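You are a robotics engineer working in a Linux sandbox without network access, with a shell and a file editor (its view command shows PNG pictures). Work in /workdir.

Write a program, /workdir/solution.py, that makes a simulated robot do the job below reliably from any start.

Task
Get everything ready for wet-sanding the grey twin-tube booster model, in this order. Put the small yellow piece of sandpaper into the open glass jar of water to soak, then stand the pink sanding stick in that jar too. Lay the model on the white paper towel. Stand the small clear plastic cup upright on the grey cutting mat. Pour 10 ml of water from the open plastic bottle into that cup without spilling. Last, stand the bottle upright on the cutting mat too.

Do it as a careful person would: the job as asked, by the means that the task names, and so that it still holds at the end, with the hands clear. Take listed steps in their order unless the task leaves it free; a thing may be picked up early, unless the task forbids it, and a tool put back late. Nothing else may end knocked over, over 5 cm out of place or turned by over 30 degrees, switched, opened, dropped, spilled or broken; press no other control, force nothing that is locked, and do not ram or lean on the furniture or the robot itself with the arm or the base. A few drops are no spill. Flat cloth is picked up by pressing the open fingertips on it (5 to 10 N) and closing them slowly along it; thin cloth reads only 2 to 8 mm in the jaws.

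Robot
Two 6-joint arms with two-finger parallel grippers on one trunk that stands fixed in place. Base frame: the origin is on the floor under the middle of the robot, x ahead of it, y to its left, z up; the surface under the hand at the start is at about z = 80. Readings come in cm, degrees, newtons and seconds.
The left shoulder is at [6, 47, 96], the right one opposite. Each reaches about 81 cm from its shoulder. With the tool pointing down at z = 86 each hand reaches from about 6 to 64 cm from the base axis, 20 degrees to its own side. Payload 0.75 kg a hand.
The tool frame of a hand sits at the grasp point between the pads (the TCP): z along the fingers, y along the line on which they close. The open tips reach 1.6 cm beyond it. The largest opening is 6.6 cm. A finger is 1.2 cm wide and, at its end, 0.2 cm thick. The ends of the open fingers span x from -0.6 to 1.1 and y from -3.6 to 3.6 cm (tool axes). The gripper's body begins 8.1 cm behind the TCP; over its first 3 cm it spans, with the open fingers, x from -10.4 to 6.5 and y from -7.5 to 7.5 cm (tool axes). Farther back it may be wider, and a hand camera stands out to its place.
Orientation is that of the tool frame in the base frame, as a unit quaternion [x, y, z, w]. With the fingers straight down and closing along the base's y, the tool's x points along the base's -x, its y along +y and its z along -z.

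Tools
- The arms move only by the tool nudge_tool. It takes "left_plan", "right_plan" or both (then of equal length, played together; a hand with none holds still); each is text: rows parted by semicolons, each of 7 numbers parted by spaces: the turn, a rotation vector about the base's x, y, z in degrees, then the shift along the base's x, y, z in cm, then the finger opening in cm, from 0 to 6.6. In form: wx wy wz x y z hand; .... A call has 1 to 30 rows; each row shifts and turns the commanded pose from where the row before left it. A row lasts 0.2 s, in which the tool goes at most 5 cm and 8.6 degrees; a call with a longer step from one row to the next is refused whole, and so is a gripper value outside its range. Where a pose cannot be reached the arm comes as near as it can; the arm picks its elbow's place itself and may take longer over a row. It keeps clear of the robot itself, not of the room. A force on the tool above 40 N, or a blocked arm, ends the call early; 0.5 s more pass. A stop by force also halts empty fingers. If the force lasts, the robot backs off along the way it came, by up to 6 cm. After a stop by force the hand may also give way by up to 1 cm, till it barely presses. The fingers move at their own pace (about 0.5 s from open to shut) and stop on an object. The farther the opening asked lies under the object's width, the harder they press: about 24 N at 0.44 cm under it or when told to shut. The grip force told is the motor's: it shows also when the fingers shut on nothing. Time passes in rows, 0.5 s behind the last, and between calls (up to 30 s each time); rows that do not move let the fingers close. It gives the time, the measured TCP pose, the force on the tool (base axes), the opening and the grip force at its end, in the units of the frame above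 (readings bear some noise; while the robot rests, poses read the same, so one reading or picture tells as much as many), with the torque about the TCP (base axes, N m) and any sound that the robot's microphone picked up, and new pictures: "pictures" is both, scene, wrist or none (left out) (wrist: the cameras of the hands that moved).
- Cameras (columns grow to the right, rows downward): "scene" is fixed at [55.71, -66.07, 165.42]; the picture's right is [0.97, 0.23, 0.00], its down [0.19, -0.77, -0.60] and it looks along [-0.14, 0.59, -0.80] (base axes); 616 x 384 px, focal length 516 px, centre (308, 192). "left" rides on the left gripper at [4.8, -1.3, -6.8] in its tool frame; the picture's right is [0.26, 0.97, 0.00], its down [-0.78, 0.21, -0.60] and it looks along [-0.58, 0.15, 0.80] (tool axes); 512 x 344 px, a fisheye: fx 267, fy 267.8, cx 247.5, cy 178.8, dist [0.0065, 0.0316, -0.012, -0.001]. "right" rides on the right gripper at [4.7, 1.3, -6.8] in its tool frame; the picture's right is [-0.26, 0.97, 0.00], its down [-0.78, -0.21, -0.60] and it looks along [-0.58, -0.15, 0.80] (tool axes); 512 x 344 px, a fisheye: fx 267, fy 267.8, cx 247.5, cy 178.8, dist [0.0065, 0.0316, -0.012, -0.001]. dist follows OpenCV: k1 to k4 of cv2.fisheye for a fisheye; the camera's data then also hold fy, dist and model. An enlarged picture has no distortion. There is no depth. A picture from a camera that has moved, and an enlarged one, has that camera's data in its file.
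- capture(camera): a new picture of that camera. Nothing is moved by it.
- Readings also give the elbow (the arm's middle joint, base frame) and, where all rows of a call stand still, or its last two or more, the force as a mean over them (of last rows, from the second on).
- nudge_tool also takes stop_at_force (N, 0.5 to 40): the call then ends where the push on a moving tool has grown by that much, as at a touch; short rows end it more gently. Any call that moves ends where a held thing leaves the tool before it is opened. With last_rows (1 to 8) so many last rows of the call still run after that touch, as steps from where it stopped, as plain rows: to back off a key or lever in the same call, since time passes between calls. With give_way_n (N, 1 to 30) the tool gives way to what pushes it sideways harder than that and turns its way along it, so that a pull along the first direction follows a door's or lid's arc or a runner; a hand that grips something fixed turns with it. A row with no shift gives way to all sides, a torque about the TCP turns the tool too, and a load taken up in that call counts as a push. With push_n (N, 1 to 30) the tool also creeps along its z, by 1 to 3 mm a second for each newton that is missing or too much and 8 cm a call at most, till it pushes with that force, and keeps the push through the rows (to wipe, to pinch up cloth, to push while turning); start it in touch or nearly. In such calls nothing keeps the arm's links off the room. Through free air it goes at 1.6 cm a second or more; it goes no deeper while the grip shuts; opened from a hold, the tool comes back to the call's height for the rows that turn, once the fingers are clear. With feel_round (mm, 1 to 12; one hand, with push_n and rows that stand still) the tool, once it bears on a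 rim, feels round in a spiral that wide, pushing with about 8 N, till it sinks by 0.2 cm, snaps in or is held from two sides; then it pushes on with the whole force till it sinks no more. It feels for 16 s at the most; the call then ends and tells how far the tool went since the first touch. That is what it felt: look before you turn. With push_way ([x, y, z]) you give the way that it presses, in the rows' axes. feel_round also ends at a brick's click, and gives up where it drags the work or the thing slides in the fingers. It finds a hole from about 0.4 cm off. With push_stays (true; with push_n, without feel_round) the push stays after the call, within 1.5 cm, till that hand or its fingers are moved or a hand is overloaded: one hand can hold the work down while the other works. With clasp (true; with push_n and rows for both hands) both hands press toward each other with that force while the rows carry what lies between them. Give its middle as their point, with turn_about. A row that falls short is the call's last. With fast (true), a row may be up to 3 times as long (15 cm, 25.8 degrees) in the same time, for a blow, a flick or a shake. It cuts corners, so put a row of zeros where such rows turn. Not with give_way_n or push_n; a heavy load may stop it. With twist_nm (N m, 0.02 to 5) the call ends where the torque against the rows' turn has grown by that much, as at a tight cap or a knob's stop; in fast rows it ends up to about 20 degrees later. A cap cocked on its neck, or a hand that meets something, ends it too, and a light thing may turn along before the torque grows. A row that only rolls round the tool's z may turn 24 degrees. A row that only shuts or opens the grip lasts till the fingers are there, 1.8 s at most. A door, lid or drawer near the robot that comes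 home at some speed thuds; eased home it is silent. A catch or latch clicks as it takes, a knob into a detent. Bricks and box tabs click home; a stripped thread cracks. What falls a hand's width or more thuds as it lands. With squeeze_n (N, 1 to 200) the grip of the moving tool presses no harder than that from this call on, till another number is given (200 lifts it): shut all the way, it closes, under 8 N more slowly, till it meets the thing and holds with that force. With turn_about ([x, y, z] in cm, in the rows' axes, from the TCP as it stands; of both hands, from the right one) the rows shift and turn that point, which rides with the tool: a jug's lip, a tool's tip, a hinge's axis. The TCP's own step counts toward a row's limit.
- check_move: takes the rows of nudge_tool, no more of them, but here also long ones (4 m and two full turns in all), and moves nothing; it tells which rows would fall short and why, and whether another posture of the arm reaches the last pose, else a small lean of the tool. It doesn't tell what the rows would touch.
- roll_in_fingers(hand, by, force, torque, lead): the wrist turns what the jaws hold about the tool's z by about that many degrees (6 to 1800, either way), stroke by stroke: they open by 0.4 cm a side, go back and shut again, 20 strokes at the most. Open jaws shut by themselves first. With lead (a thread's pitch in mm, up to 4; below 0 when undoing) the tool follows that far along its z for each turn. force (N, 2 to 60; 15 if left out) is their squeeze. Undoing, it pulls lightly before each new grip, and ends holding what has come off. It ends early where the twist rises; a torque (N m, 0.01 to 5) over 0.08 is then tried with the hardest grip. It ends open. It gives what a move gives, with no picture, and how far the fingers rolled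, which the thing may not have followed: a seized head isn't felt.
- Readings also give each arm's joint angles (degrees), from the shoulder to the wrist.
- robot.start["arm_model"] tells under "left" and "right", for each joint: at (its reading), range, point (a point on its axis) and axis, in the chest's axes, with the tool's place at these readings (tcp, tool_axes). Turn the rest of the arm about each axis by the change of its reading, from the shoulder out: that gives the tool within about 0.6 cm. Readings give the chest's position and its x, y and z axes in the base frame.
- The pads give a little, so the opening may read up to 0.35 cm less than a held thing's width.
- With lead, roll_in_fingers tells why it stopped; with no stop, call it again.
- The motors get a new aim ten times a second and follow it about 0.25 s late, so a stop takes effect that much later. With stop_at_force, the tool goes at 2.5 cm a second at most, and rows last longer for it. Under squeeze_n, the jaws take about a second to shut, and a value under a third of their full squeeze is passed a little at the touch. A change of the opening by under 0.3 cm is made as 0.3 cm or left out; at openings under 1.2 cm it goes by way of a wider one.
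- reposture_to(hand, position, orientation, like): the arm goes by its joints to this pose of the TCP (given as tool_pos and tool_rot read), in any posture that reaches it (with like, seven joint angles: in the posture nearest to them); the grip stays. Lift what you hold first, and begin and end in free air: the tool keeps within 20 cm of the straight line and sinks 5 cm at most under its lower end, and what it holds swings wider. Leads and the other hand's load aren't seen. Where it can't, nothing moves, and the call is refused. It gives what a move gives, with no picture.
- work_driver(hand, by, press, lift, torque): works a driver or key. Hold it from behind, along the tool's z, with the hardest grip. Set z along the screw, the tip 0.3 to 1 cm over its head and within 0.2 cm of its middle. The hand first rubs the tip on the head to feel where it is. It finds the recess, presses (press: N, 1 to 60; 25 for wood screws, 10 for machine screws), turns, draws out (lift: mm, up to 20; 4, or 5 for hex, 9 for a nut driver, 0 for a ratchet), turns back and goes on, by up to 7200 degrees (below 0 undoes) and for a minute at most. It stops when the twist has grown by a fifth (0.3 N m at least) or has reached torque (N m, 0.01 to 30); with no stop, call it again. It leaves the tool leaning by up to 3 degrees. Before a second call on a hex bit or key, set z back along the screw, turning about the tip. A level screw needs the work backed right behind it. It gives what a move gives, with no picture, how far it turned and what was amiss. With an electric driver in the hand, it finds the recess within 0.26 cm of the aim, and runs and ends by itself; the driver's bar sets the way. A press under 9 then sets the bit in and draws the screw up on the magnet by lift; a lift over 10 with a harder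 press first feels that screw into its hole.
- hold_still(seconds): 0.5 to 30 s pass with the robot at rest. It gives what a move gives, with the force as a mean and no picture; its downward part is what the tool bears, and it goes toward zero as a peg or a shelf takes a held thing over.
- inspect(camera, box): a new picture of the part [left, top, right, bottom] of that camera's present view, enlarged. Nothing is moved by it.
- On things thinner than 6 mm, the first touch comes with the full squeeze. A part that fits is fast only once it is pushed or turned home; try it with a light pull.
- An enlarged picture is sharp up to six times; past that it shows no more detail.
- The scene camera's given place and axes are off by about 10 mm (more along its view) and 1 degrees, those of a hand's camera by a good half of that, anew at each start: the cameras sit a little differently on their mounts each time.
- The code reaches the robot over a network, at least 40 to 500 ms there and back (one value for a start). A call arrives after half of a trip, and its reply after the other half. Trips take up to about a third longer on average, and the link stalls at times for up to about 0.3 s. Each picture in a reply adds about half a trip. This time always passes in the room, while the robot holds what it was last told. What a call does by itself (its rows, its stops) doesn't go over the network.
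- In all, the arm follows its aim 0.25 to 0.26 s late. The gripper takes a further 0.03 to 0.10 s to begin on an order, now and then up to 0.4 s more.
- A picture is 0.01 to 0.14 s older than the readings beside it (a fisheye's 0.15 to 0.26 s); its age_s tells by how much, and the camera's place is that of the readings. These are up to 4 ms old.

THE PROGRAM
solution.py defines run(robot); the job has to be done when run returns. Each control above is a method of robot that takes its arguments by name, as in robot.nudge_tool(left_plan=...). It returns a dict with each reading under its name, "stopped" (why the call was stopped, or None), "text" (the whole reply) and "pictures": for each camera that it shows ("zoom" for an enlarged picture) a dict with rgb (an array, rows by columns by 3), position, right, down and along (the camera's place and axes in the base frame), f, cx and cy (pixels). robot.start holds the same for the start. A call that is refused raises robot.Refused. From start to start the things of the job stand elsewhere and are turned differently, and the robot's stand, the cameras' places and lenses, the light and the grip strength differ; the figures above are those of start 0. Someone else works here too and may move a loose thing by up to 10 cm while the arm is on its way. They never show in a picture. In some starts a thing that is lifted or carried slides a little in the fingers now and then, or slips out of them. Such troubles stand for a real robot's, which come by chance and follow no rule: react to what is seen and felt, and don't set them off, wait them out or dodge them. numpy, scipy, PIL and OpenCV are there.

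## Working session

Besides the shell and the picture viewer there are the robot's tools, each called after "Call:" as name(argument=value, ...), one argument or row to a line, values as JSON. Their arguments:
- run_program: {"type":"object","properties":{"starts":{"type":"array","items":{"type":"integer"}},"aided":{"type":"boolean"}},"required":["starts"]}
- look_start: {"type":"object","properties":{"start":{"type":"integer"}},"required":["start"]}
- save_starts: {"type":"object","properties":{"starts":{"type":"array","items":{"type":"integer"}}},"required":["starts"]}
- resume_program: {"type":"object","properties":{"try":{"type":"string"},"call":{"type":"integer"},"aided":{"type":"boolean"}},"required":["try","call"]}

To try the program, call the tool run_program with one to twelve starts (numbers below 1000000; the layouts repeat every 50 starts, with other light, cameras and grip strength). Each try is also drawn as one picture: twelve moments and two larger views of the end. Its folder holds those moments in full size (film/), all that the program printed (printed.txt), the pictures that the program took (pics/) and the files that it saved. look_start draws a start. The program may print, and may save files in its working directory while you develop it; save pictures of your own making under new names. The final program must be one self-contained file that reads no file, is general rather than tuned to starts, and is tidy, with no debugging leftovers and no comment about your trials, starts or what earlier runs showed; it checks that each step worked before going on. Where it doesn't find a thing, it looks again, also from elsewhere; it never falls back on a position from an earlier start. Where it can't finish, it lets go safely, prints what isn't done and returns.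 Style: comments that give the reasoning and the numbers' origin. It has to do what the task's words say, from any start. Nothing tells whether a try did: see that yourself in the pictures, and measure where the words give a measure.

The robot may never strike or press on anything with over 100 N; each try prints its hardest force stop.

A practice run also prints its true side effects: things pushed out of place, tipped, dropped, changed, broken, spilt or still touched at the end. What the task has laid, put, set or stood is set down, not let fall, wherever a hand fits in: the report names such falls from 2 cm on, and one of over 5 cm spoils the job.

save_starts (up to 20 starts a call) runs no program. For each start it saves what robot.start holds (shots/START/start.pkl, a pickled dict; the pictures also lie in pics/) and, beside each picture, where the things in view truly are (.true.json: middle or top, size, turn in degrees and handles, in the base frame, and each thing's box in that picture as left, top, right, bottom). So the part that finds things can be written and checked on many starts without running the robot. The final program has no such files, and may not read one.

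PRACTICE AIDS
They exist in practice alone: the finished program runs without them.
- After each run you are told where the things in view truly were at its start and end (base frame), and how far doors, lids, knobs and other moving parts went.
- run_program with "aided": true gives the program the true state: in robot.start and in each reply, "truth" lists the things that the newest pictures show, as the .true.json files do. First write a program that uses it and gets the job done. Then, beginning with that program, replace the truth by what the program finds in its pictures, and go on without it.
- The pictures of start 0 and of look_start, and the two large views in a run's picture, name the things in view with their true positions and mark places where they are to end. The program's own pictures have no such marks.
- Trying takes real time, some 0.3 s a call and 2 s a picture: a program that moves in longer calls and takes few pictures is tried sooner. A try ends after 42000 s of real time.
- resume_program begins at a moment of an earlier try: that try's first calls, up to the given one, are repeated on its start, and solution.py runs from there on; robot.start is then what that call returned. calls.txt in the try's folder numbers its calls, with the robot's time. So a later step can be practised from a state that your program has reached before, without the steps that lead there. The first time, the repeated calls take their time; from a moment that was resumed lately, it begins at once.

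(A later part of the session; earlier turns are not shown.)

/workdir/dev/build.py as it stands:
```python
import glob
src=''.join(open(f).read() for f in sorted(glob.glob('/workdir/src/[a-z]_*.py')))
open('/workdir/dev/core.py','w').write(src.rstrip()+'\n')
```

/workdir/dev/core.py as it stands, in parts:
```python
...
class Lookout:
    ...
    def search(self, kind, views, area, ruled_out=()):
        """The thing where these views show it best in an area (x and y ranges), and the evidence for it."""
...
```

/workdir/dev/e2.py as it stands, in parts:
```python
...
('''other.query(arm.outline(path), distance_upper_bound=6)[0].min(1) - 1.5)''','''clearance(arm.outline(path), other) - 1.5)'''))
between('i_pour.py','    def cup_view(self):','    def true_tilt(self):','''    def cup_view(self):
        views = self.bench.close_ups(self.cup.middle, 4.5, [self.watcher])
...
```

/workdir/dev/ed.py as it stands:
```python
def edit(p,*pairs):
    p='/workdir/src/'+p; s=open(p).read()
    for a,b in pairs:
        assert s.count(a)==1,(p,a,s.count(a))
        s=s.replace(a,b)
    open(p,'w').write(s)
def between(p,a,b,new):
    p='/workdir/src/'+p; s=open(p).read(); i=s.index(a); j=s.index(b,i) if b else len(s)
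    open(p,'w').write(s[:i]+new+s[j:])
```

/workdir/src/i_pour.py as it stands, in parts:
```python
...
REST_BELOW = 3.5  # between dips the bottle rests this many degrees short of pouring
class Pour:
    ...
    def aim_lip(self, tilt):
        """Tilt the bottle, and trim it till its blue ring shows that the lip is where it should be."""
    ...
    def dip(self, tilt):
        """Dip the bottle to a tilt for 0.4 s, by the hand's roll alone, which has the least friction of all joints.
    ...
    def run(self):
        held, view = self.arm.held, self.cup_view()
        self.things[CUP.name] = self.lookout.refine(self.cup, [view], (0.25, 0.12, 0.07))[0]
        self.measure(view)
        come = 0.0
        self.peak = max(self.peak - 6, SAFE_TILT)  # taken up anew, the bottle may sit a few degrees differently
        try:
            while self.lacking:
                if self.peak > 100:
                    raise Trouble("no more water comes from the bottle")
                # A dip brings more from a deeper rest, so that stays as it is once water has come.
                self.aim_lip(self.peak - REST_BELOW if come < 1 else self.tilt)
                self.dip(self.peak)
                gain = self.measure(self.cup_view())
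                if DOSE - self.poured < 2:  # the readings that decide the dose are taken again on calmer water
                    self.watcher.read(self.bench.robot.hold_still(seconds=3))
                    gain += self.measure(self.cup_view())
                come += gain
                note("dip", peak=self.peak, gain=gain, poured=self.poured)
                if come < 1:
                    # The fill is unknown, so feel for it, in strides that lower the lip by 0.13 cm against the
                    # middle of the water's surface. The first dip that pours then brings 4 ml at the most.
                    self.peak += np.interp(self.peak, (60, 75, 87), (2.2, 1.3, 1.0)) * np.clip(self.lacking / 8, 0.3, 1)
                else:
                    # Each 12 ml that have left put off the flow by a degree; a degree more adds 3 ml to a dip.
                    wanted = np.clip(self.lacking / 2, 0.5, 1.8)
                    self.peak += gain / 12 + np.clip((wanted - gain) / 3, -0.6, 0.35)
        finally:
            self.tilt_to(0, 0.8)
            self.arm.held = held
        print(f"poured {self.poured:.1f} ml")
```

```bash
cd /workdir; cat > dev/y6.py <<'EOF'
import re,glob,sys,numpy as np
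for f in sorted(glob.glob('/workdir/runs/0*_start*/log.txt')):
    run=f.split('/')[3]
    if int(run[:3])<int(sys.argv[1]): continue
    segs=[];cur=None
    for l in open(f):
        m=re.search(r'# level.*content=([\d.]+).*tilt=([\d.]+)',l)
        if m:
            if float(m[2])==0: cur=dict(c0=float(m[1]),d=[]); segs.append(cur)
            last=(float(m[1]),float(m[2]))
        m=re.search(r'# dip peak=([\d.]+) gain=([-\d.]+) poured=([-\d.]+)',l)
        if m and cur is not None: cur['d'].append((float(m[1]),float(m[2]),float(m[3]),last[1]))
    for s in segs:
        if not s['d']: continue
        d=np.array(s['d']); 
        k=next((i for i in range(len(d)) if d[i,1]>0.45 and d[i,0]>75),len(d))
        pre=d[max(k-4,0):k]
        print(run,'c0 %.1f'%s['c0'],'first %.1f'%d[0,1],'dry max %.2f'%(np.abs(d[1:max(k-3,2),1]).max() if len(d)>1 else 0),'drift %.1f'%(d[k-4,2] if k>=4 else 0),'|',' '.join('%.1f'%g for g in pre[:,1]),'| %.1f:'%(d[k,0] if k<len(d) else 0),' '.join('%.1f'%g for g in d[k:k+16,1]),'| end %.1f depth %.1f'%(d[-1,2],(d[k:,0]-d[k:,3]).max() if k<len(d) else 0))
EOF
python3 dev/y6.py 30
```

```text
032_start70 c0 10.2 first 0.1 dry max 0.46 drift -0.1 | -0.1 -0.0 0.0 -0.0 | 86.6: 1.1 -0.1 3.7 0.5 2.0 1.2 2.0 | end 10.4 depth 5.0
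032_start71 c0 10.2 first -0.2 dry max 0.35 drift -0.0 | -0.2 -0.0 -0.0 0.4 | 86.6: 2.6 1.3 2.1 0.3 3.4 | end 10.1 depth 4.2
032_start73 c0 10.1 first -0.1 dry max 0.35 drift -1.1 | -0.0 -0.1 0.3 0.2 | 88.6: 2.5 1.4 1.4 1.4 2.2 0.3 0.7 1.0 | end 10.2 depth 4.3
032_start74 c0 9.7 first 0.3 dry max 0.33 drift 0.1 | 0.0 0.0 -0.0 0.3 | 87.6: 2.3 1.3 1.3 0.7 3.9 | end 9.9 depth 5.1
032_start75 c0 10.6 first -0.1 dry max 0.30 drift -0.2 | 0.0 -0.0 -0.0 0.0 | 86.6: 2.4 1.7 2.1 1.7 0.6 1.5 | end 9.7 depth 4.0
032_start76 c0 10.2 first -0.0 dry max 0.44 drift 0.3 | 0.0 0.0 -0.1 0.0 | 92.6: 0.7 1.4 0.9 2.2 1.1 2.4 1.3 | end 10.3 depth 5.5
032_start78 c0 10.1 first -0.3 dry max 0.24 drift -0.6 | -0.0 0.0 0.0 0.0 | 88.6: 0.5 2.2 0.2 1.9 2.0 -0.1 0.7 5.4 | end 12.2 depth 5.5
032_start80 c0 10.3 first 0.4 dry max 0.21 drift 1.0 | 0.0 0.1 -0.2 0.0 | 88.9: 3.0 0.9 2.0 0.9 1.9 | end 9.5 depth 4.2
032_start81 c0 10.2 first 0.2 dry max 0.38 drift 0.5 | 0.2 -0.0 0.1 0.4 | 94.6: 3.2 0.7 0.7 1.5 1.9 1.2 | end 10.2 depth 4.5
032_start84 c0 10.3 first 0.0 dry max 0.45 drift -0.3 | 0.0 0.2 -0.0 -0.1 | 88.6: 1.9 2.8 0.7 2.0 0.3 0.8 0.7 2.4 | end 11.3 depth 4.6
035_start101 c0 10.1 first 0.0 dry max 0.26 drift -0.2 | 0.0 0.1 0.0 0.0 | 90.6: 2.2 1.4 1.6 1.1 1.8 0.7 -0.9 1.4 1.2 | end 10.4 depth 5.5
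035_start102 c0 11.2 first -0.0 dry max 0.19 drift 0.6 | 0.1 0.0 -0.1 0.1 | 87.6: 1.8 3.1 0.5 0.5 2.0 1.5 | end 10.1 depth 5.2
035_start104 c0 10.2 first 0.6 dry max 0.41 drift 0.4 | 0.0 -0.0 -0.0 0.1 | 86.6: 3.9 1.0 1.5 1.3 0.8 0.2 1.9 | end 11.0 depth 3.8
035_start105 c0 10.3 first -0.0 dry max 0.26 drift -0.1 | -0.1 0.1 -0.0 -0.1 | 87.6: 0.6 3.2 1.3 1.0 1.7 1.8 | end 9.6 depth 4.5
035_start108 c0 10.4 first -0.4 dry max 0.51 drift -1.2 | -0.5 0.0 0.0 0.2 | 86.6: 2.2 1.1 1.5 2.2 1.2 1.5 0.7 | end 9.6 depth 4.3
035_start113 c0 10.2 first -0.2 dry max 0.29 drift 0.1 | 0.0 -0.1 0.1 -0.0 | 83.4: 1.3 0.8 1.2 1.4 1.3 2.3 1.0 | end 9.3 depth 6.1
035_start117 c0 10.4 first 0.1 dry max 0.58 drift -0.3 | 0.0 -0.0 0.1 0.4 | 90.6: 3.5 0.8 1.5 1.1 1.5 2.4 | end 10.9 depth 4.1
035_start119 c0 10.3 first 0.4 dry max 0.43 drift -0.1 | 0.0 -0.1 0.1 0.1 | 89.6: 1.3 0.8 1.9 1.2 1.2 2.6 1.8 | end 11.0 depth 5.8
035_start127 c0 10.2 first -0.2 dry max 0.29 drift -0.0 | -0.0 0.0 -0.1 0.2 | 89.6: 1.4 2.4 -0.8 1.6 0.3 2.2 0.8 2.5 | end 10.4 depth 5.7
035_start129 c0 10.2 first 0.5 dry max 0.54 drift 0.3 | 0.1 -0.2 0.1 0.1 | 86.6: 1.7 2.2 1.2 2.0 1.0 0.9 | end 9.4 depth 4.0
035_start132 c0 10.3 first -0.1 dry max 0.19 drift 0.0 | -0.0 0.0 -0.0 -0.0 | 86.6: 0.8 2.2 6.1 1.3 | end 10.3 depth 4.6
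035_start133 c0 10.4 first -0.2 dry max 0.49 drift 0.1 | -0.0 0.0 -0.0 0.2 | 88.6: 2.6 1.1 2.0 0.7 1.2 1.1 1.1 | end 10.1 depth 4.3
044_start101 c0 10.2 first 0.7 dry max 6.44 drift 0.0 |  | 88.6: 0.7 6.4 2.5 3.5 -1.6 -0.1 | end 11.4 depth 4.5
044_start101 c0 22.1 first -0.2 dry max 0.46 drift 11.4 | 0.4 0.3 -0.1 -0.3 | 0.0:  | end 11.3 depth 0.0
044_start101 c0 22.1 first -0.4 dry max 0.20 drift 11.5 | 0.1 0.1 0.1 -0.3 | 0.0:  | end 11.4 depth 0.0
044_start102 c0 10.2 first -0.2 dry max 0.08 drift 0.0 | -0.2 0.1 | 87.6: 2.4 1.4 1.5 1.2 2.0 2.4 1.1 0.2 1.6 | end 13.7 depth 4.7
044_start104 c0 10.2 first 0.1 dry max 0.37 drift 0.0 | 0.1 0.4 | 86.7: 3.6 2.0 0.2 1.0 2.0 2.5 0.7 2.9 | end 15.5 depth 4.1
044_start105 c0 10.2 first -0.1 dry max 0.03 drift 0.0 | -0.1 0.0 0.2 | 89.6: 1.8 0.4 1.1 2.8 1.4 1.0 1.8 1.4 2.4 | end 14.2 depth 6.0
044_start108 c0 10.0 first -0.3 dry max 0.66 drift 0.0 | -0.3 | 85.7: 0.7 0.5 4.2 1.7 2.0 1.9 -0.0 1.5 0.7 1.1 | end 14.1 depth 5.0
044_start113 c0 10.1 first 0.5 dry max 0.34 drift 0.0 |  | 81.4: 0.5 -0.3 -0.2 0.1 3.3 1.7 1.5 1.5 1.1 2.4 1.5 1.4 | end 14.5 depth 4.6
044_start117 c0 10.5 first 0.6 dry max 4.65 drift 0.0 |  | 88.6: 0.6 4.7 2.9 6.5 | end 14.7 depth 4.5
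044_start119 c0 10.5 first -0.2 dry max 0.14 drift 0.0 | -0.2 0.1 | 89.6: 2.5 1.5 1.4 0.7 2.3 1.4 2.1 1.0 0.6 | end 13.4 depth 4.7
044_start127 c0 10.2 first 0.2 dry max 1.66 drift 0.0 | 0.2 | 88.6: 1.7 1.9 2.5 1.6 2.1 1.4 0.8 1.0 0.3 | end 13.4 depth 5.3
044_start129 c0 10.2 first 0.4 dry max 0.07 drift 0.0 | 0.4 -0.1 | 86.7: 3.3 1.9 0.8 1.1 0.9 2.0 2.2 1.1 | end 13.8 depth 4.6
044_start132 c0 10.6 first -0.1 dry max 0.07 drift 0.0 | -0.1 0.1 | 86.7: 1.5 2.8 -0.7 2.0 1.1 1.5 2.6 1.7 -1.0 1.5 0.7 | end 13.9 depth 4.5
044_start133 c0 10.3 first 0.0 dry max 0.04 drift 0.0 | 0.0 0.0 | 88.6: 1.9 0.5 1.1 1.8 1.6 1.8 3.0 -0.8 3.1 | end 14.1 depth 4.9
045_start151 c0 10.3 first 0.1 dry max 0.38 drift -0.5 | 0.1 -0.0 0.0 0.0 | 86.6: 1.7 1.7 1.6 1.4 1.4 1.0 1.8 | end 10.2 depth 4.4
045_start155 c0 10.1 first 0.0 dry max 0.38 drift 0.1 | -0.1 0.0 -0.3 0.2 | 87.6: 1.7 2.5 1.3 1.8 0.4 -0.1 1.3 1.4 | end 10.3 depth 5.5
045_start156 c0 10.3 first 0.2 dry max 0.19 drift 0.4 | -0.0 0.0 -0.0 0.1 | 87.6: 2.5 2.6 1.0 1.4 0.2 0.5 0.9 | end 9.7 depth 5.0
045_start159 c0 10.2 first 0.0 dry max 0.17 drift 0.1 | 0.1 -0.0 -0.0 -0.1 | 88.6: 5.2 1.9 0.8 1.7 | end 9.6 depth 3.5
045_start161 c0 10.5 first 0.2 dry max 0.37 drift 0.3 | 0.0 0.1 -0.2 0.1 | 78.7: 0.5 -0.0 -0.1 0.0 -0.0 -0.0 1.8 0.6 2.2 1.9 -0.2 0.9 2.0 | end 9.6 depth 5.7
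045_start163 c0 10.4 first -0.1 dry max 0.42 drift 0.3 | 0.0 0.1 -0.1 0.1 | 87.6: 1.4 3.3 1.2 0.5 1.4 1.1 | end 9.3 depth 5.2
045_start164 c0 10.7 first 0.0 dry max 0.50 drift -0.0 | -0.0 0.0 -0.3 -0.0 | 87.6: 1.6 1.7 1.6 1.6 1.2 2.2 | end 9.5 depth 5.4
045_start172 c0 10.2 first -0.1 dry max 0.46 drift 0.3 | 0.3 -0.0 -0.0 0.0 | 88.6: 0.8 0.0 3.5 1.9 0.1 0.9 0.2 2.2 | end 9.9 depth 4.9
045_start174 c0 9.8 first 0.1 dry max 0.22 drift 0.0 | 0.0 0.2 -0.0 -0.0 | 84.5: 0.6 3.0 1.9 1.4 -0.3 2.2 0.7 | end 9.7 depth 5.0
045_start180 c0 10.4 first -0.2 dry max 0.31 drift 0.6 | 0.1 0.0 0.0 0.2 | 89.6: 2.6 1.7 1.3 1.0 -0.0 2.0 | end 9.5 depth 5.4
045_start181 c0 10.5 first 0.3 dry max 0.25 drift 0.1 | 0.1 -0.1 0.1 -0.1 | 86.6: 2.6 1.8 1.5 1.0 0.8 1.4 1.9 | end 11.1 depth 4.2
046_start102 c0 9.7 first -0.1 dry max 0.33 drift -0.3 | -0.0 0.0 -0.0 0.3 | 87.6: 2.1 1.0 2.6 1.8 0.5 0.8 0.5 | end 9.4 depth 5.0
046_start163 c0 10.1 first 0.1 dry max 0.44 drift 0.1 | 0.0 -0.0 -0.0 -0.0 | 87.6: 1.7 0.9 1.6 1.5 1.4 1.1 2.3 | end 10.4 depth 5.7
046_start179 c0 10.6 first -0.5 dry max 0.48 drift -0.5 | -0.0 -0.1 0.1 0.1 | 88.6: 3.1 1.8 1.8 1.0 2.9 | end 10.2 depth 3.8
046_start208 c0 10.2 first 0.4 dry max 0.27 drift 0.8 | -0.0 -0.3 0.0 0.0 | 84.5: 0.5 6.1 -0.5 0.4 3.2 | end 10.3 depth 4.5
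046_start210 c0 10.2 first 0.4 dry max 0.37 drift 1.7 | 0.1 0.3 0.1 0.4 | 90.4: 1.3 -0.8 0.4 0.0 0.2 0.2 -0.0 0.2 0.2 -0.0 0.2 0.2 -0.1 0.1 -0.0 1.1 | end 5.1 depth 25.8
046_start210 c0 14.7 first 0.5 dry max 0.05 drift 0.0 |  | 94.2: 0.5 -0.1 0.1 1.6 -0.8 1.9 -1.1 1.3 -0.8 0.8 1.4 | end 9.4 depth 6.3
046_start212 c0 10.3 first -0.4 dry max 0.67 drift -0.0 | -0.0 -0.4 0.0 0.0 | 85.5: 0.8 2.3 1.9 2.2 0.7 1.4 0.9 | end 9.9 depth 4.6
046_start214 c0 10.5 first 0.2 dry max 0.32 drift -0.4 | -0.3 -0.0 -0.0 0.4 | 88.6: 2.4 1.3 1.8 1.7 0.8 2.5 | end 10.4 depth 4.1
046_start222 c0 10.0 first 0.1 dry max 0.31 drift 0.7 | -0.0 -0.2 -0.0 0.1 | 87.6: 3.0 1.8 4.7 | end 10.1 depth 4.5
046_start226 c0 10.2 first -0.4 dry max 0.20 drift -0.3 | 0.0 -0.1 -0.0 -0.0 | 85.5: 0.5 2.7 0.7 1.0 1.4 1.7 1.1 1.2 | end 9.9 depth 4.6
046_start228 c0 10.2 first -0.1 dry max 0.24 drift 0.2 | 0.0 0.1 -0.0 0.3 | 86.6: 4.0 1.3 1.8 0.8 0.4 1.2 | end 9.8 depth 3.7
046_start231 c0 10.1 first -0.1 dry max 0.38 drift -0.0 | 0.0 0.4 0.0 -0.0 | 84.5: 1.2 1.8 0.9 3.0 0.2 0.4 2.5 | end 10.4 depth 4.6
046_start234 c0 10.2 first -0.0 dry max 0.37 drift -0.3 | 0.0 0.0 -0.0 0.1 | 89.6: 2.3 -1.0 1.7 1.1 0.6 1.6 1.1 1.8 1.9 | end 11.0 depth 6.1
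```

```bash
cd /workdir; cat > dev/y7.py <<'EOF'
import re,glob,sys,numpy as np
out=[]
for f in sorted(glob.glob('/workdir/runs/0*_start*/log.txt')):
    run=f.split('/')[3]
    if int(run[:3]) not in (32,35,45,46): continue
    segs=[];cur=None
    for l in open(f):
        m=re.search(r'# level.*content=([\d.]+).*tilt=([\d.]+)',l)
        if m:
            if float(m[2])==0: cur=dict(c0=float(m[1]),d=[]); segs.append(cur)
            last=float(m[1])
        m=re.search(r'# dip peak=([\d.]+)',l)
        if m and cur is not None: cur['d'].append((float(m[1]),last))
    for s in segs[:1]:
        if not s['d']: continue
        base=s['c0']; R=[]; worst=0
        for p,c in s['d']:
            R.append(c)
            if c-base>=1: break
            if p<82: worst=max(worst,c-base)
            base=np.median(R[-5:])
        out.append((worst,p,base-s['c0'],s['d'][-1][1]-base))
        print(run,'worst dry %.2f onset at %.1f drift %.2f dose by new baseline %.1f'%out[-1])
o=np.array(out); print(o.min(0),o.max(0),o.std(0))
EOF
python3 dev/y7.py | sort -k4 -n | tail -12
```

```text
046_start208 worst dry 0.37 onset at 84.9 drift 0.61 dose by new baseline 9.7
046_start222 worst dry 0.38 onset at 87.6 drift 0.58 dose by new baseline 9.5
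046_start210 worst dry 0.40 onset at 90.4 drift 2.04 dose by new baseline 3.1
032_start81 worst dry 0.41 onset at 94.6 drift 0.47 dose by new baseline 9.7
045_start180 worst dry 0.41 onset at 89.6 drift 0.64 dose by new baseline 8.8
045_start163 worst dry 0.42 onset at 87.6 drift 0.38 dose by new baseline 9.0
045_start161 worst dry 0.43 onset at 85.5 drift 0.57 dose by new baseline 9.1
046_start231 worst dry 0.43 onset at 84.5 drift 0.38 dose by new baseline 10.0
035_start133 worst dry 0.49 onset at 88.6 drift 0.14 dose by new baseline 10.0
035_start129 worst dry 0.52 onset at 86.6 drift 0.21 dose by new baseline 9.2
035_start104 worst dry 0.60 onset at 86.6 drift 0.41 dose by new baseline 10.6
046_start212 worst dry 0.67 onset at 86.6 drift -0.34 dose by new baseline 10.3
```

```bash
cd /workdir/dev; python3 - <<'EOF'
from ed import edit, between
edit('i_pour.py',
("""        come = 0.0
""","""        had, readings, flowing = self.poured, [], False
"""),
("""                # A dip brings more from a deeper rest, so that stays as it is once water has come.
                self.aim_lip(self.peak - REST_BELOW if come < 1 else self.tilt)
""","""                # A dip brings more from a deeper rest, so once water flows, that follows the dips only from afar.
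                # Follow it must: the lip is no longer over the cup in a dip of much over 6 degrees.
                self.aim_lip(max(self.tilt, self.peak - REST_BELOW - flowing))
"""),
("""                come += gain
""","""                readings.append(self.before + self.poured)
                flowing = self.poured - had >= 1
"""),
("""                if come < 1:
                    # The fill is unknown, so feel for it, in strides that lower the lip by 0.13 cm against the
                    # middle of the water's surface. The first dip that pours then brings 4 ml at the most.
                    self.peak += np.interp(self.peak, (60, 75, 87), (2.2, 1.3, 1.0)) * np.clip(self.lacking / 8, 0.3, 1)
                else:
                    # Each 12 ml that have left put off the flow by a degree; a degree more adds 3 ml to a dip.
                    wanted = np.clip(self.lacking / 2, 0.5, 1.8)
                    self.peak += gain / 12 + np.clip((wanted - gain) / 3, -0.6, 0.35)
""","""                if flowing:
                    # Each 12 ml that have left put off the flow by a degree; a degree more adds 3 ml to a dip.
                    wanted = np.clip(self.lacking / 2, 0.5, 1.8)
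                    self.peak += gain / 12 + np.clip((wanted - gain) / 3, -0.6, 0.35)
                else:
                    # As the bottle comes down over the cup, the dry readings drift by up to a millilitre.
                    self.before = np.median(readings[-5:]) - had
                    self.poured = readings[-1] - self.before
                    # The fill is unknown, so feel for it, in strides that lower the lip by 0.13 cm against the
                    # middle of the water's surface. The first dip that pours then brings 5 ml at the most.
                    self.peak += np.interp(self.peak, (60, 75, 87), (2.2, 1.3, 1.0)) * np.clip(self.lacking / 8, 0.3, 1)
"""))
EOF
python3 build.py; sed -n 118,160p ../src/i_pour.py; cat ../src/j_job.py
```

```text
        arm.send(arm.aim + np.outer([0.5, 1, 1, 0.5] + [0] * 6, aim - arm.aim))

    def run(self):
        held, view = self.arm.held, self.cup_view()
        self.things[CUP.name] = self.lookout.refine(self.cup, [view], (0.25, 0.12, 0.07))[0]
        self.measure(view)
        had, readings, flowing = self.poured, [], False
        self.peak = max(self.peak - 6, SAFE_TILT)  # taken up anew, the bottle may sit a few degrees differently
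        try:
            while self.lacking:
                if self.peak > 100:
                    raise Trouble("no more water comes from the bottle")
                # A dip brings more from a deeper rest, so once water flows, that follows the dips only from afar.
                # Follow it must: the lip is no longer over the cup in a dip of much over 6 degrees.
                self.aim_lip(max(self.tilt, self.peak - REST_BELOW - flowing))
                self.dip(self.peak)
                gain = self.measure(self.cup_view())
                if DOSE - self.poured < 2:  # the readings that decide the dose are taken again on calmer water
                    self.watcher.read(self.bench.robot.hold_still(seconds=3))
                    gain += self.measure(self.cup_view())
                readings.append(self.before + self.poured)
                flowing = self.poured - had >= 1
                note("dip", peak=self.peak, gain=gain, poured=self.poured)
                if flowing:
                    # Each 12 ml that have left put off the flow by a degree; a degree more adds 3 ml to a dip.
                    wanted = np.clip(self.lacking / 2, 0.5, 1.8)
                    self.peak += gain / 12 + np.clip((wanted - gain) / 3, -0.6, 0.35)
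                else:
                    # As the bottle comes down over the cup, the dry readings drift by up to a millilitre.
                    self.before = np.median(readings[-5:]) - had
                    self.poured = readings[-1] - self.before
                    # The fill is unknown, so feel for it, in strides that lower the lip by 0.13 cm against the
                    # middle of the water's surface. The first dip that pours then brings 5 ml at the most.
                    self.peak += np.interp(self.peak, (60, 75, 87), (2.2, 1.3, 1.0)) * np.clip(self.lacking / 8, 0.3, 1)
        finally:
            self.tilt_to(0, 0.8)
            self.arm.held = held
        print(f"poured {self.poured:.1f} ml")


# ---------------------------------------------------------------- the job

NEAR = 5.5  # from this far before a grasp the fingertips are still clear of even the bottle


class Job:
    def __init__(self, robot):
        self.bench = Bench(robot)
        self.things = self.bench.things
        self.lookout, self.planner = Lookout(self.bench), Planner(self.bench)
        self.pour = Pour(self.lookout, self.planner)
        self.grasps = self.origin = None  # of the thing that was last picked up
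        self.plan = None                  # the arm and the tool pose of the last grasp that was set out for
        self.cup_spot = np.zeros(3)       # where the cup was stood, in reach of both arms

    def changed(self, planned):
        """Whether anything has turned out to be elsewhere than a plan took it to be."""
        return any(self.things[name].strayed(thing) > 1.5 for name, thing in planned.items())

    # -- picking up

    def approach(self, arm, kind, hold, trusting):
        """Bring the hand near its grasp in stages, looking again at each. False if a new plan is needed."""
        planned = dict(self.things)
        for back, height in ((LOOK_BACK, HIGH - 3), (LOOK_BACK, 0), (NEAR, 0)):
            pose = self.bench.raised(arm, (self.things[kind.name].pose @ hold).backed(back), height)
            if back == NEAR:
                arm.line(pose, 0.6)
            else:
                self.bench.travel(arm, pose, height)
            arm.rest()
            seen = self.lookout.glance(self.things[kind.name].middle, kind, arm)
            lost = not (seen or trusting or height)
            if lost or self.changed(planned):
                arm.line(arm.pose.backed(LOOK_BACK - back), 0.6)
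                if lost:
                    self.lookout.find(kind)
                return False
        return True

    def close_on(self, arm, thing, hold):
        pose = thing.pose @ hold
        arm.line(pose.backed(2.5), 0.4)
        arm.settle(pose.backed(2.5))
        arm.line(pose, 0.3, free=False)
        note("at", name=thing.name, miss=arm.pose.p - pose.p, thing=thing)
        if norm(arm.pose.p - pose.p) > 0.9:
            arm.line(pose.backed(NEAR), 0.4, free=False)
            raise Trouble(f"the fingers were held up on their way round the {thing.name}")
        if thing.name != PAPER.name:
            arm.grip(0, 6, squeeze_n=self.grasps.squeeze)
            return
        # Flat stuff comes up if the fingertips press on it while they close slowly.
        for opening in (2.6, 2.3, 2.0, 1.6, 1.2, 0):
            try:
                arm.grip(opening, 2, push_n=5, push_way=[0, 0, -1])
            except Trouble:
                pass  # as the paper folds the grip slackens, which the robot takes for a loss; the width will tell

    def holds(self, arm):
        return self.grasps.width[0] < arm.width < self.grasps.width[1]

    def take(self, kind, grasps, goal, relay=True):
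        """Pick a thing up so that it can be brought to goal(arm, hold, posture); the arm is returned."""
        trusting = False
        for _ in range(2 * TRIES):
            thing = self.things[kind.name]
            worth, arm, hold = self.planner.choose(thing, grasps, goal)
            if relay and kind.profile and worth < TIGHT:
                aside, relay = self.planner.relay_goal(thing, grasps, goal), False
                if self.planner.choose(thing, grasps, aside)[0] > worth + 0.2:
                    self.set_down(self.take(kind, grasps, aside, False), aside)
                    continue
            if arm is None:
                raise Trouble(f"no hand can get at the {kind.name}")
            self.plan = arm, thing.pose @ hold
            self.bench.park(self.bench.other(arm))
            arm.opening = grasps.opening
            if self.approach(arm, kind, hold, trusting):
                break
            trusting = self.things[kind.name].strayed(thing) < 1.5
        else:
            raise Trouble(f"the {kind.name} does not stay where it is seen")
        self.grasps, self.origin = grasps, self.things[kind.name]
        self.close_on(arm, self.origin, hold)
        if kind is PAPER:  # it slides along with the pressing fingertips, and its sides hang below them
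            arm.held = FOLDED_PAPER.at(hold.inverse() @ flat_pose(0, 0, -0.45))
        else:
            arm.held = self.origin.at(arm.pose.inverse() @ self.origin.pose)
        del self.things[kind.name]
        note("width", name=kind.name, width=arm.width, side=arm.side)
        if self.holds(arm):
            arm.line((self.origin.pose @ hold).shifted(LIFT * UP), 0.4, free=kind is not PAPER)
            if kind is PAPER:
                arm.reposture(arm.q)  # the pressing has shifted the commanded pose by an unknown amount
        self.check_hold(arm)
        return arm

    def check_hold(self, arm):
        arm.rest()
        note("width", name=arm.held.name, width=arm.width, side=arm.side)
        if not self.holds(arm):
            raise Trouble(f"the {arm.held.name} is not in the fingers, which read {arm.width:.2f} cm")
        note("held", name=arm.held.name, thing=arm.load, tool=arm.pose)
        if arm.held.name in (STICK.name, BOTTLE.name):
            self.lookout.gauge(arm)

    # -- putting down

    def carry(self, arm, goal, before, target=None):
        """Bring the held thing to before(its pose at the goal), till a look there changes nothing.

        Its pose at the goal is returned. That goes with the target, if there is one.
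        """
        trusting = target is not JAR  # the hand often hides the towel, and a miss there does no harm
        for _ in range(TRIES):
            planned, held = dict(self.things), arm.held
            pose, worth = goal(arm, arm.hold, arm.q)
            if worth < IMPOSSIBLE:
                raise Blocked(f"the {held.name} cannot be brought to its place as it is held")
            self.bench.travel(arm, before(pose) @ arm.hold, lowest=0, pace=0.7,
                              upright=held.name not in (PAPER.name, STICK.name))
            self.check_hold(arm)
            seen = self.lookout.glance(self.things[target.name].middle if target else pose.p, target, arm)
            if not (seen or trusting):
                # Get out of the way, and let the other cameras look.
                self.bench.travel(arm, self.origin.pose.shifted(LIFT * UP) @ arm.hold, lowest=0, pace=0.7)
                self.lookout.find(target)
                self.bench.park(self.bench.other(arm))
                trusting = not self.changed(planned)
            elif not self.changed(planned) and arm.held.strayed(held) < 1.5:
                return self.things[target.name].pose @ planned[target.name].pose.inverse() @ pose if target else pose
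        raise Trouble(f"the place for the {arm.held.name} keeps changing")

    def let_go(self, arm, opening):
        thing, arm.held = arm.load, None
        arm.grip(opening, 4)
        self.things[thing.name] = thing
        arm.line(arm.pose.backed(7), 0.5, free=False)

    def set_down(self, arm, goal, target=None):
        pose = self.carry(arm, goal, lambda pose: pose.shifted(LIFT * UP), target)
        arm.line(pose.shifted(2 * UP) @ arm.hold, 0.4)
        arm.line(pose.shifted(-0.2 * UP) @ arm.hold, 0.2, free=False)
        name = arm.held.name
        note("down", name=name, miss=arm.load.pose.p - pose.p)
        self.let_go(arm, self.grasps.opening)
        self.things[name] = self.things[name].at(pose)

    def put_in_jar(self, arm, goal, opening):
        def over_mouth(pose):
            """From here a straight line to the pose takes the lower end through the middle of the mouth."""
            length, _, height = arm.held.size
            end = pose.p + pose.R @ [-np.sign(pose.R[2, 0]) * length / 2, 0, height / 2]
            to_mouth = self.things[JAR.name].pose.p + JAR.height * UP - end
            return pose.shifted(to_mouth * (1 + 2.0 / to_mouth[2]))

        for _ in range(TRIES):
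            pose = self.carry(arm, goal, over_mouth, JAR)
            held, above, inside = arm.held, over_mouth(pose) @ arm.hold, pose @ arm.hold
            arm.settle(above, 0.15)
            note("over", name=arm.held.name, thing=arm.load, tool=arm.pose, jar=self.things[JAR.name], goal=pose)
            arm.line(inside, 0.3, free=False)
            note("in", name=arm.held.name, miss=arm.pose.p - inside.p)
            if held.name == STICK.name:  # if its foot has met the rim, it has slid up between the fingers
                arm.rest()
                self.lookout.gauge(arm)
            if arm.pose.p[2] - inside.p[2] < 0.8 and arm.held.strayed(held) < 2.5:
                self.let_go(arm, opening)
                return
            arm.line(above, 0.3, free=False)
            if held.name == STICK.name:  # only a fresh grasp makes sure how it sits
                break
        raise Trouble(f"the {arm.held.name} is held up on its way into the jar")

    def put_back(self, arm):
        """Set the held thing down where it was taken from, or failing that right where it is."""
        try:
            self.set_down(arm, lambda *_: (self.origin.pose, 1))
        except Trouble:
            if arm.held:
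                load = arm.load
                drop = load.points[:, 2].min() - self.lookout.floor(*load.pose.p[:2])
                arm.line(arm.pose.shifted(-drop * UP), 0.2, free=False)
                self.let_go(arm, self.grasps.opening)

    def recover(self):
        """Leave both hands empty and parked."""
        for arm in sorted(self.bench.arms, key=lambda arm: arm.held is not None):
            if arm.held:
                arm.rest()
                if self.holds(arm):
                    self.put_back(arm)
                else:
                    below = arm.load.pose.p
                    self.let_go(arm, self.grasps.opening)
                    self.things[self.origin.name] = self.origin.at(Pose(at_height(below, TABLE), self.origin.pose.R))
            self.bench.park(arm)

    # -- the steps, each followed by its check

    def soak_paper(self):
        arm = self.take(PAPER, paper_grasps(), self.planner.paper_goal)
        self.planner.vacant.append(self.origin.pose.p)
        self.put_in_jar(arm, self.planner.paper_goal, 1.2)

    def paper_soaks(self):
        spots, sunk = self.lookout.paper_in_jar()
        if spots is None:
            return False
        if not sunk:
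            print("the sandpaper is in the jar, but not all of it is under water")
        self.planner.paper_spots, self.planner.paper_sunk = spots, sunk
        del self.things[PAPER.name]
        return True

    def stand_stick(self):
        arm = self.take(STICK, stick_grasps(), self.planner.stick_goal)
        self.planner.vacant.append(self.origin.pose.p)
        self.put_in_jar(arm, self.planner.stick_goal, self.grasps.opening)

    def stick_stands(self):
        stick = self.lookout.stick_in_jar()
        if stick:
            self.things[STICK.name] = stick
        return stick is not None

    def lay_model(self):
        self.set_down(self.take(MODEL, model_grasps(), self.planner.model_goal), self.planner.model_goal, TOWEL)

    def model_lies(self):
        self.lookout.confirm(MODEL)
        self.lookout.glance(self.things[TOWEL.name].middle, TOWEL)
        on_towel = self.things[TOWEL.name].pose.inverse().place(self.things[MODEL.name].points)
        return (np.abs(on_towel[:, :2]) < np.array(TOWEL.size[:2]) / 2 + 0.5).all()

    def stand_cup(self):
        goal = self.planner.cup_goal()
        arm = self.take(CUP, cup_grasps(), goal)
        self.planner.vacant.append(self.origin.pose.p)
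        self.set_down(arm, goal)
        self.cup_spot = self.things[CUP.name].pose.p

    def on_mat(self, kind):
        self.lookout.confirm(kind)
        on_mat = self.bench.mat.inverse().place(self.things[kind.name].points)
        return (np.abs(on_mat[:, :2]) < MAT_HALF + 0.3).all()

    def pour_and_stand_bottle(self):
        pours = self.pour.lacking
        if pours and not (self.on_mat(CUP) and norm(self.things[CUP.name].pose.p - self.cup_spot) < 3):
            self.attempt(CUP, self.stand_cup, partial(self.on_mat, CUP))
        arm = self.take(BOTTLE, bottle_grasps(), self.planner.pour_and_stand if pours else self.planner.bottle_goal)
        if pours:
            self.fill_cup(arm)
        self.set_down(arm, self.planner.bottle_goal)

    def fill_cup(self, arm):
        for _ in range(TRIES):
            if arm.hold.p[2] > LABEL_TOP:
                raise Trouble("the bottle has slid too far down in the fingers")
            planned, held = dict(self.things), arm.held
            self.pour.take_places(arm)
            self.check_hold(arm)
            if not self.lookout.glance(self.things[CUP.name].middle, CUP, self.pour.watcher):
                raise Trouble("the cup is not to be seen where it was")
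            if not self.changed(planned) and arm.held.strayed(held) < 1.5:
                break
        else:
            raise Trouble("the place for pouring keeps changing")
        self.pour.run()
        self.bench.park(self.pour.watcher)

    def attempt(self, kind, step, done):
        """Do a step till its check holds, tidying up and looking for the thing anew after each mishap."""
        for _ in range(TRIES):
            try:
                step()
            except Trouble as trouble:
                print(f"trying again, as {trouble}")
                if isinstance(trouble, Blocked) and self.plan:
                    self.planner.dead_ends.append(self.plan)
                self.recover()
            if done():
                return
            self.lookout.find(kind)
        raise Trouble(f"{TRIES} tries with the {kind.name} failed")

    def steps(self):
        """For each step: the thing, how it is done, and its check."""
        return [(PAPER, self.soak_paper, self.paper_soaks),
                (STICK, self.stand_stick, self.stick_stands),
                (MODEL, self.lay_model, self.model_lies),
                (CUP, self.stand_cup, partial(self.on_mat, CUP)),
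                (BOTTLE, self.pour_and_stand_bottle, lambda: self.on_mat(BOTTLE) and not self.pour.lacking)]

    def work(self, left):
        """Do the steps that are left, striking each off. What stands loose is checked once more at the end."""
        for step in self.steps()[-len(left):]:
            self.attempt(*step)
            print("done:", left.pop(0))
        left.append("the last check")
        for kind, step, done in self.steps()[2:]:
            if not done():
                self.attempt(kind, step, done)
        left.clear()


def run(robot):
    left = ["sandpaper into the jar", "sanding stick into the jar", "model onto the towel", "cup onto the mat",
            "10 ml into the cup, bottle onto the mat"]
    job = None
    try:
        job = Job(robot)
        job.bench.calibrate()
        job.lookout.survey([BOTTLE, JAR, CUP, MODEL, STICK, PAPER, TOWEL])
        job.work(left)
    except (Trouble, robot.Refused) as trouble:
        print(f"giving up, as {trouble}\nnot done: " + "; ".join(left))
    try:
        if job:
            job.recover()
    except (Trouble, robot.Refused) as trouble:
        print(f"the hands could not be cleared, as {trouble}")
```

```bash
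cd /workdir/dev; python3 final.py; cp final_solution.py old/solution_047.py; cp wrapper.py ../solution.py; cat ../solution.py
```

```text
2058 lines; long: []
import sys; sys.path.insert(0,'/workdir/dev')
import core, harness
def run(robot):
    core.run(harness.spy(robot))
```

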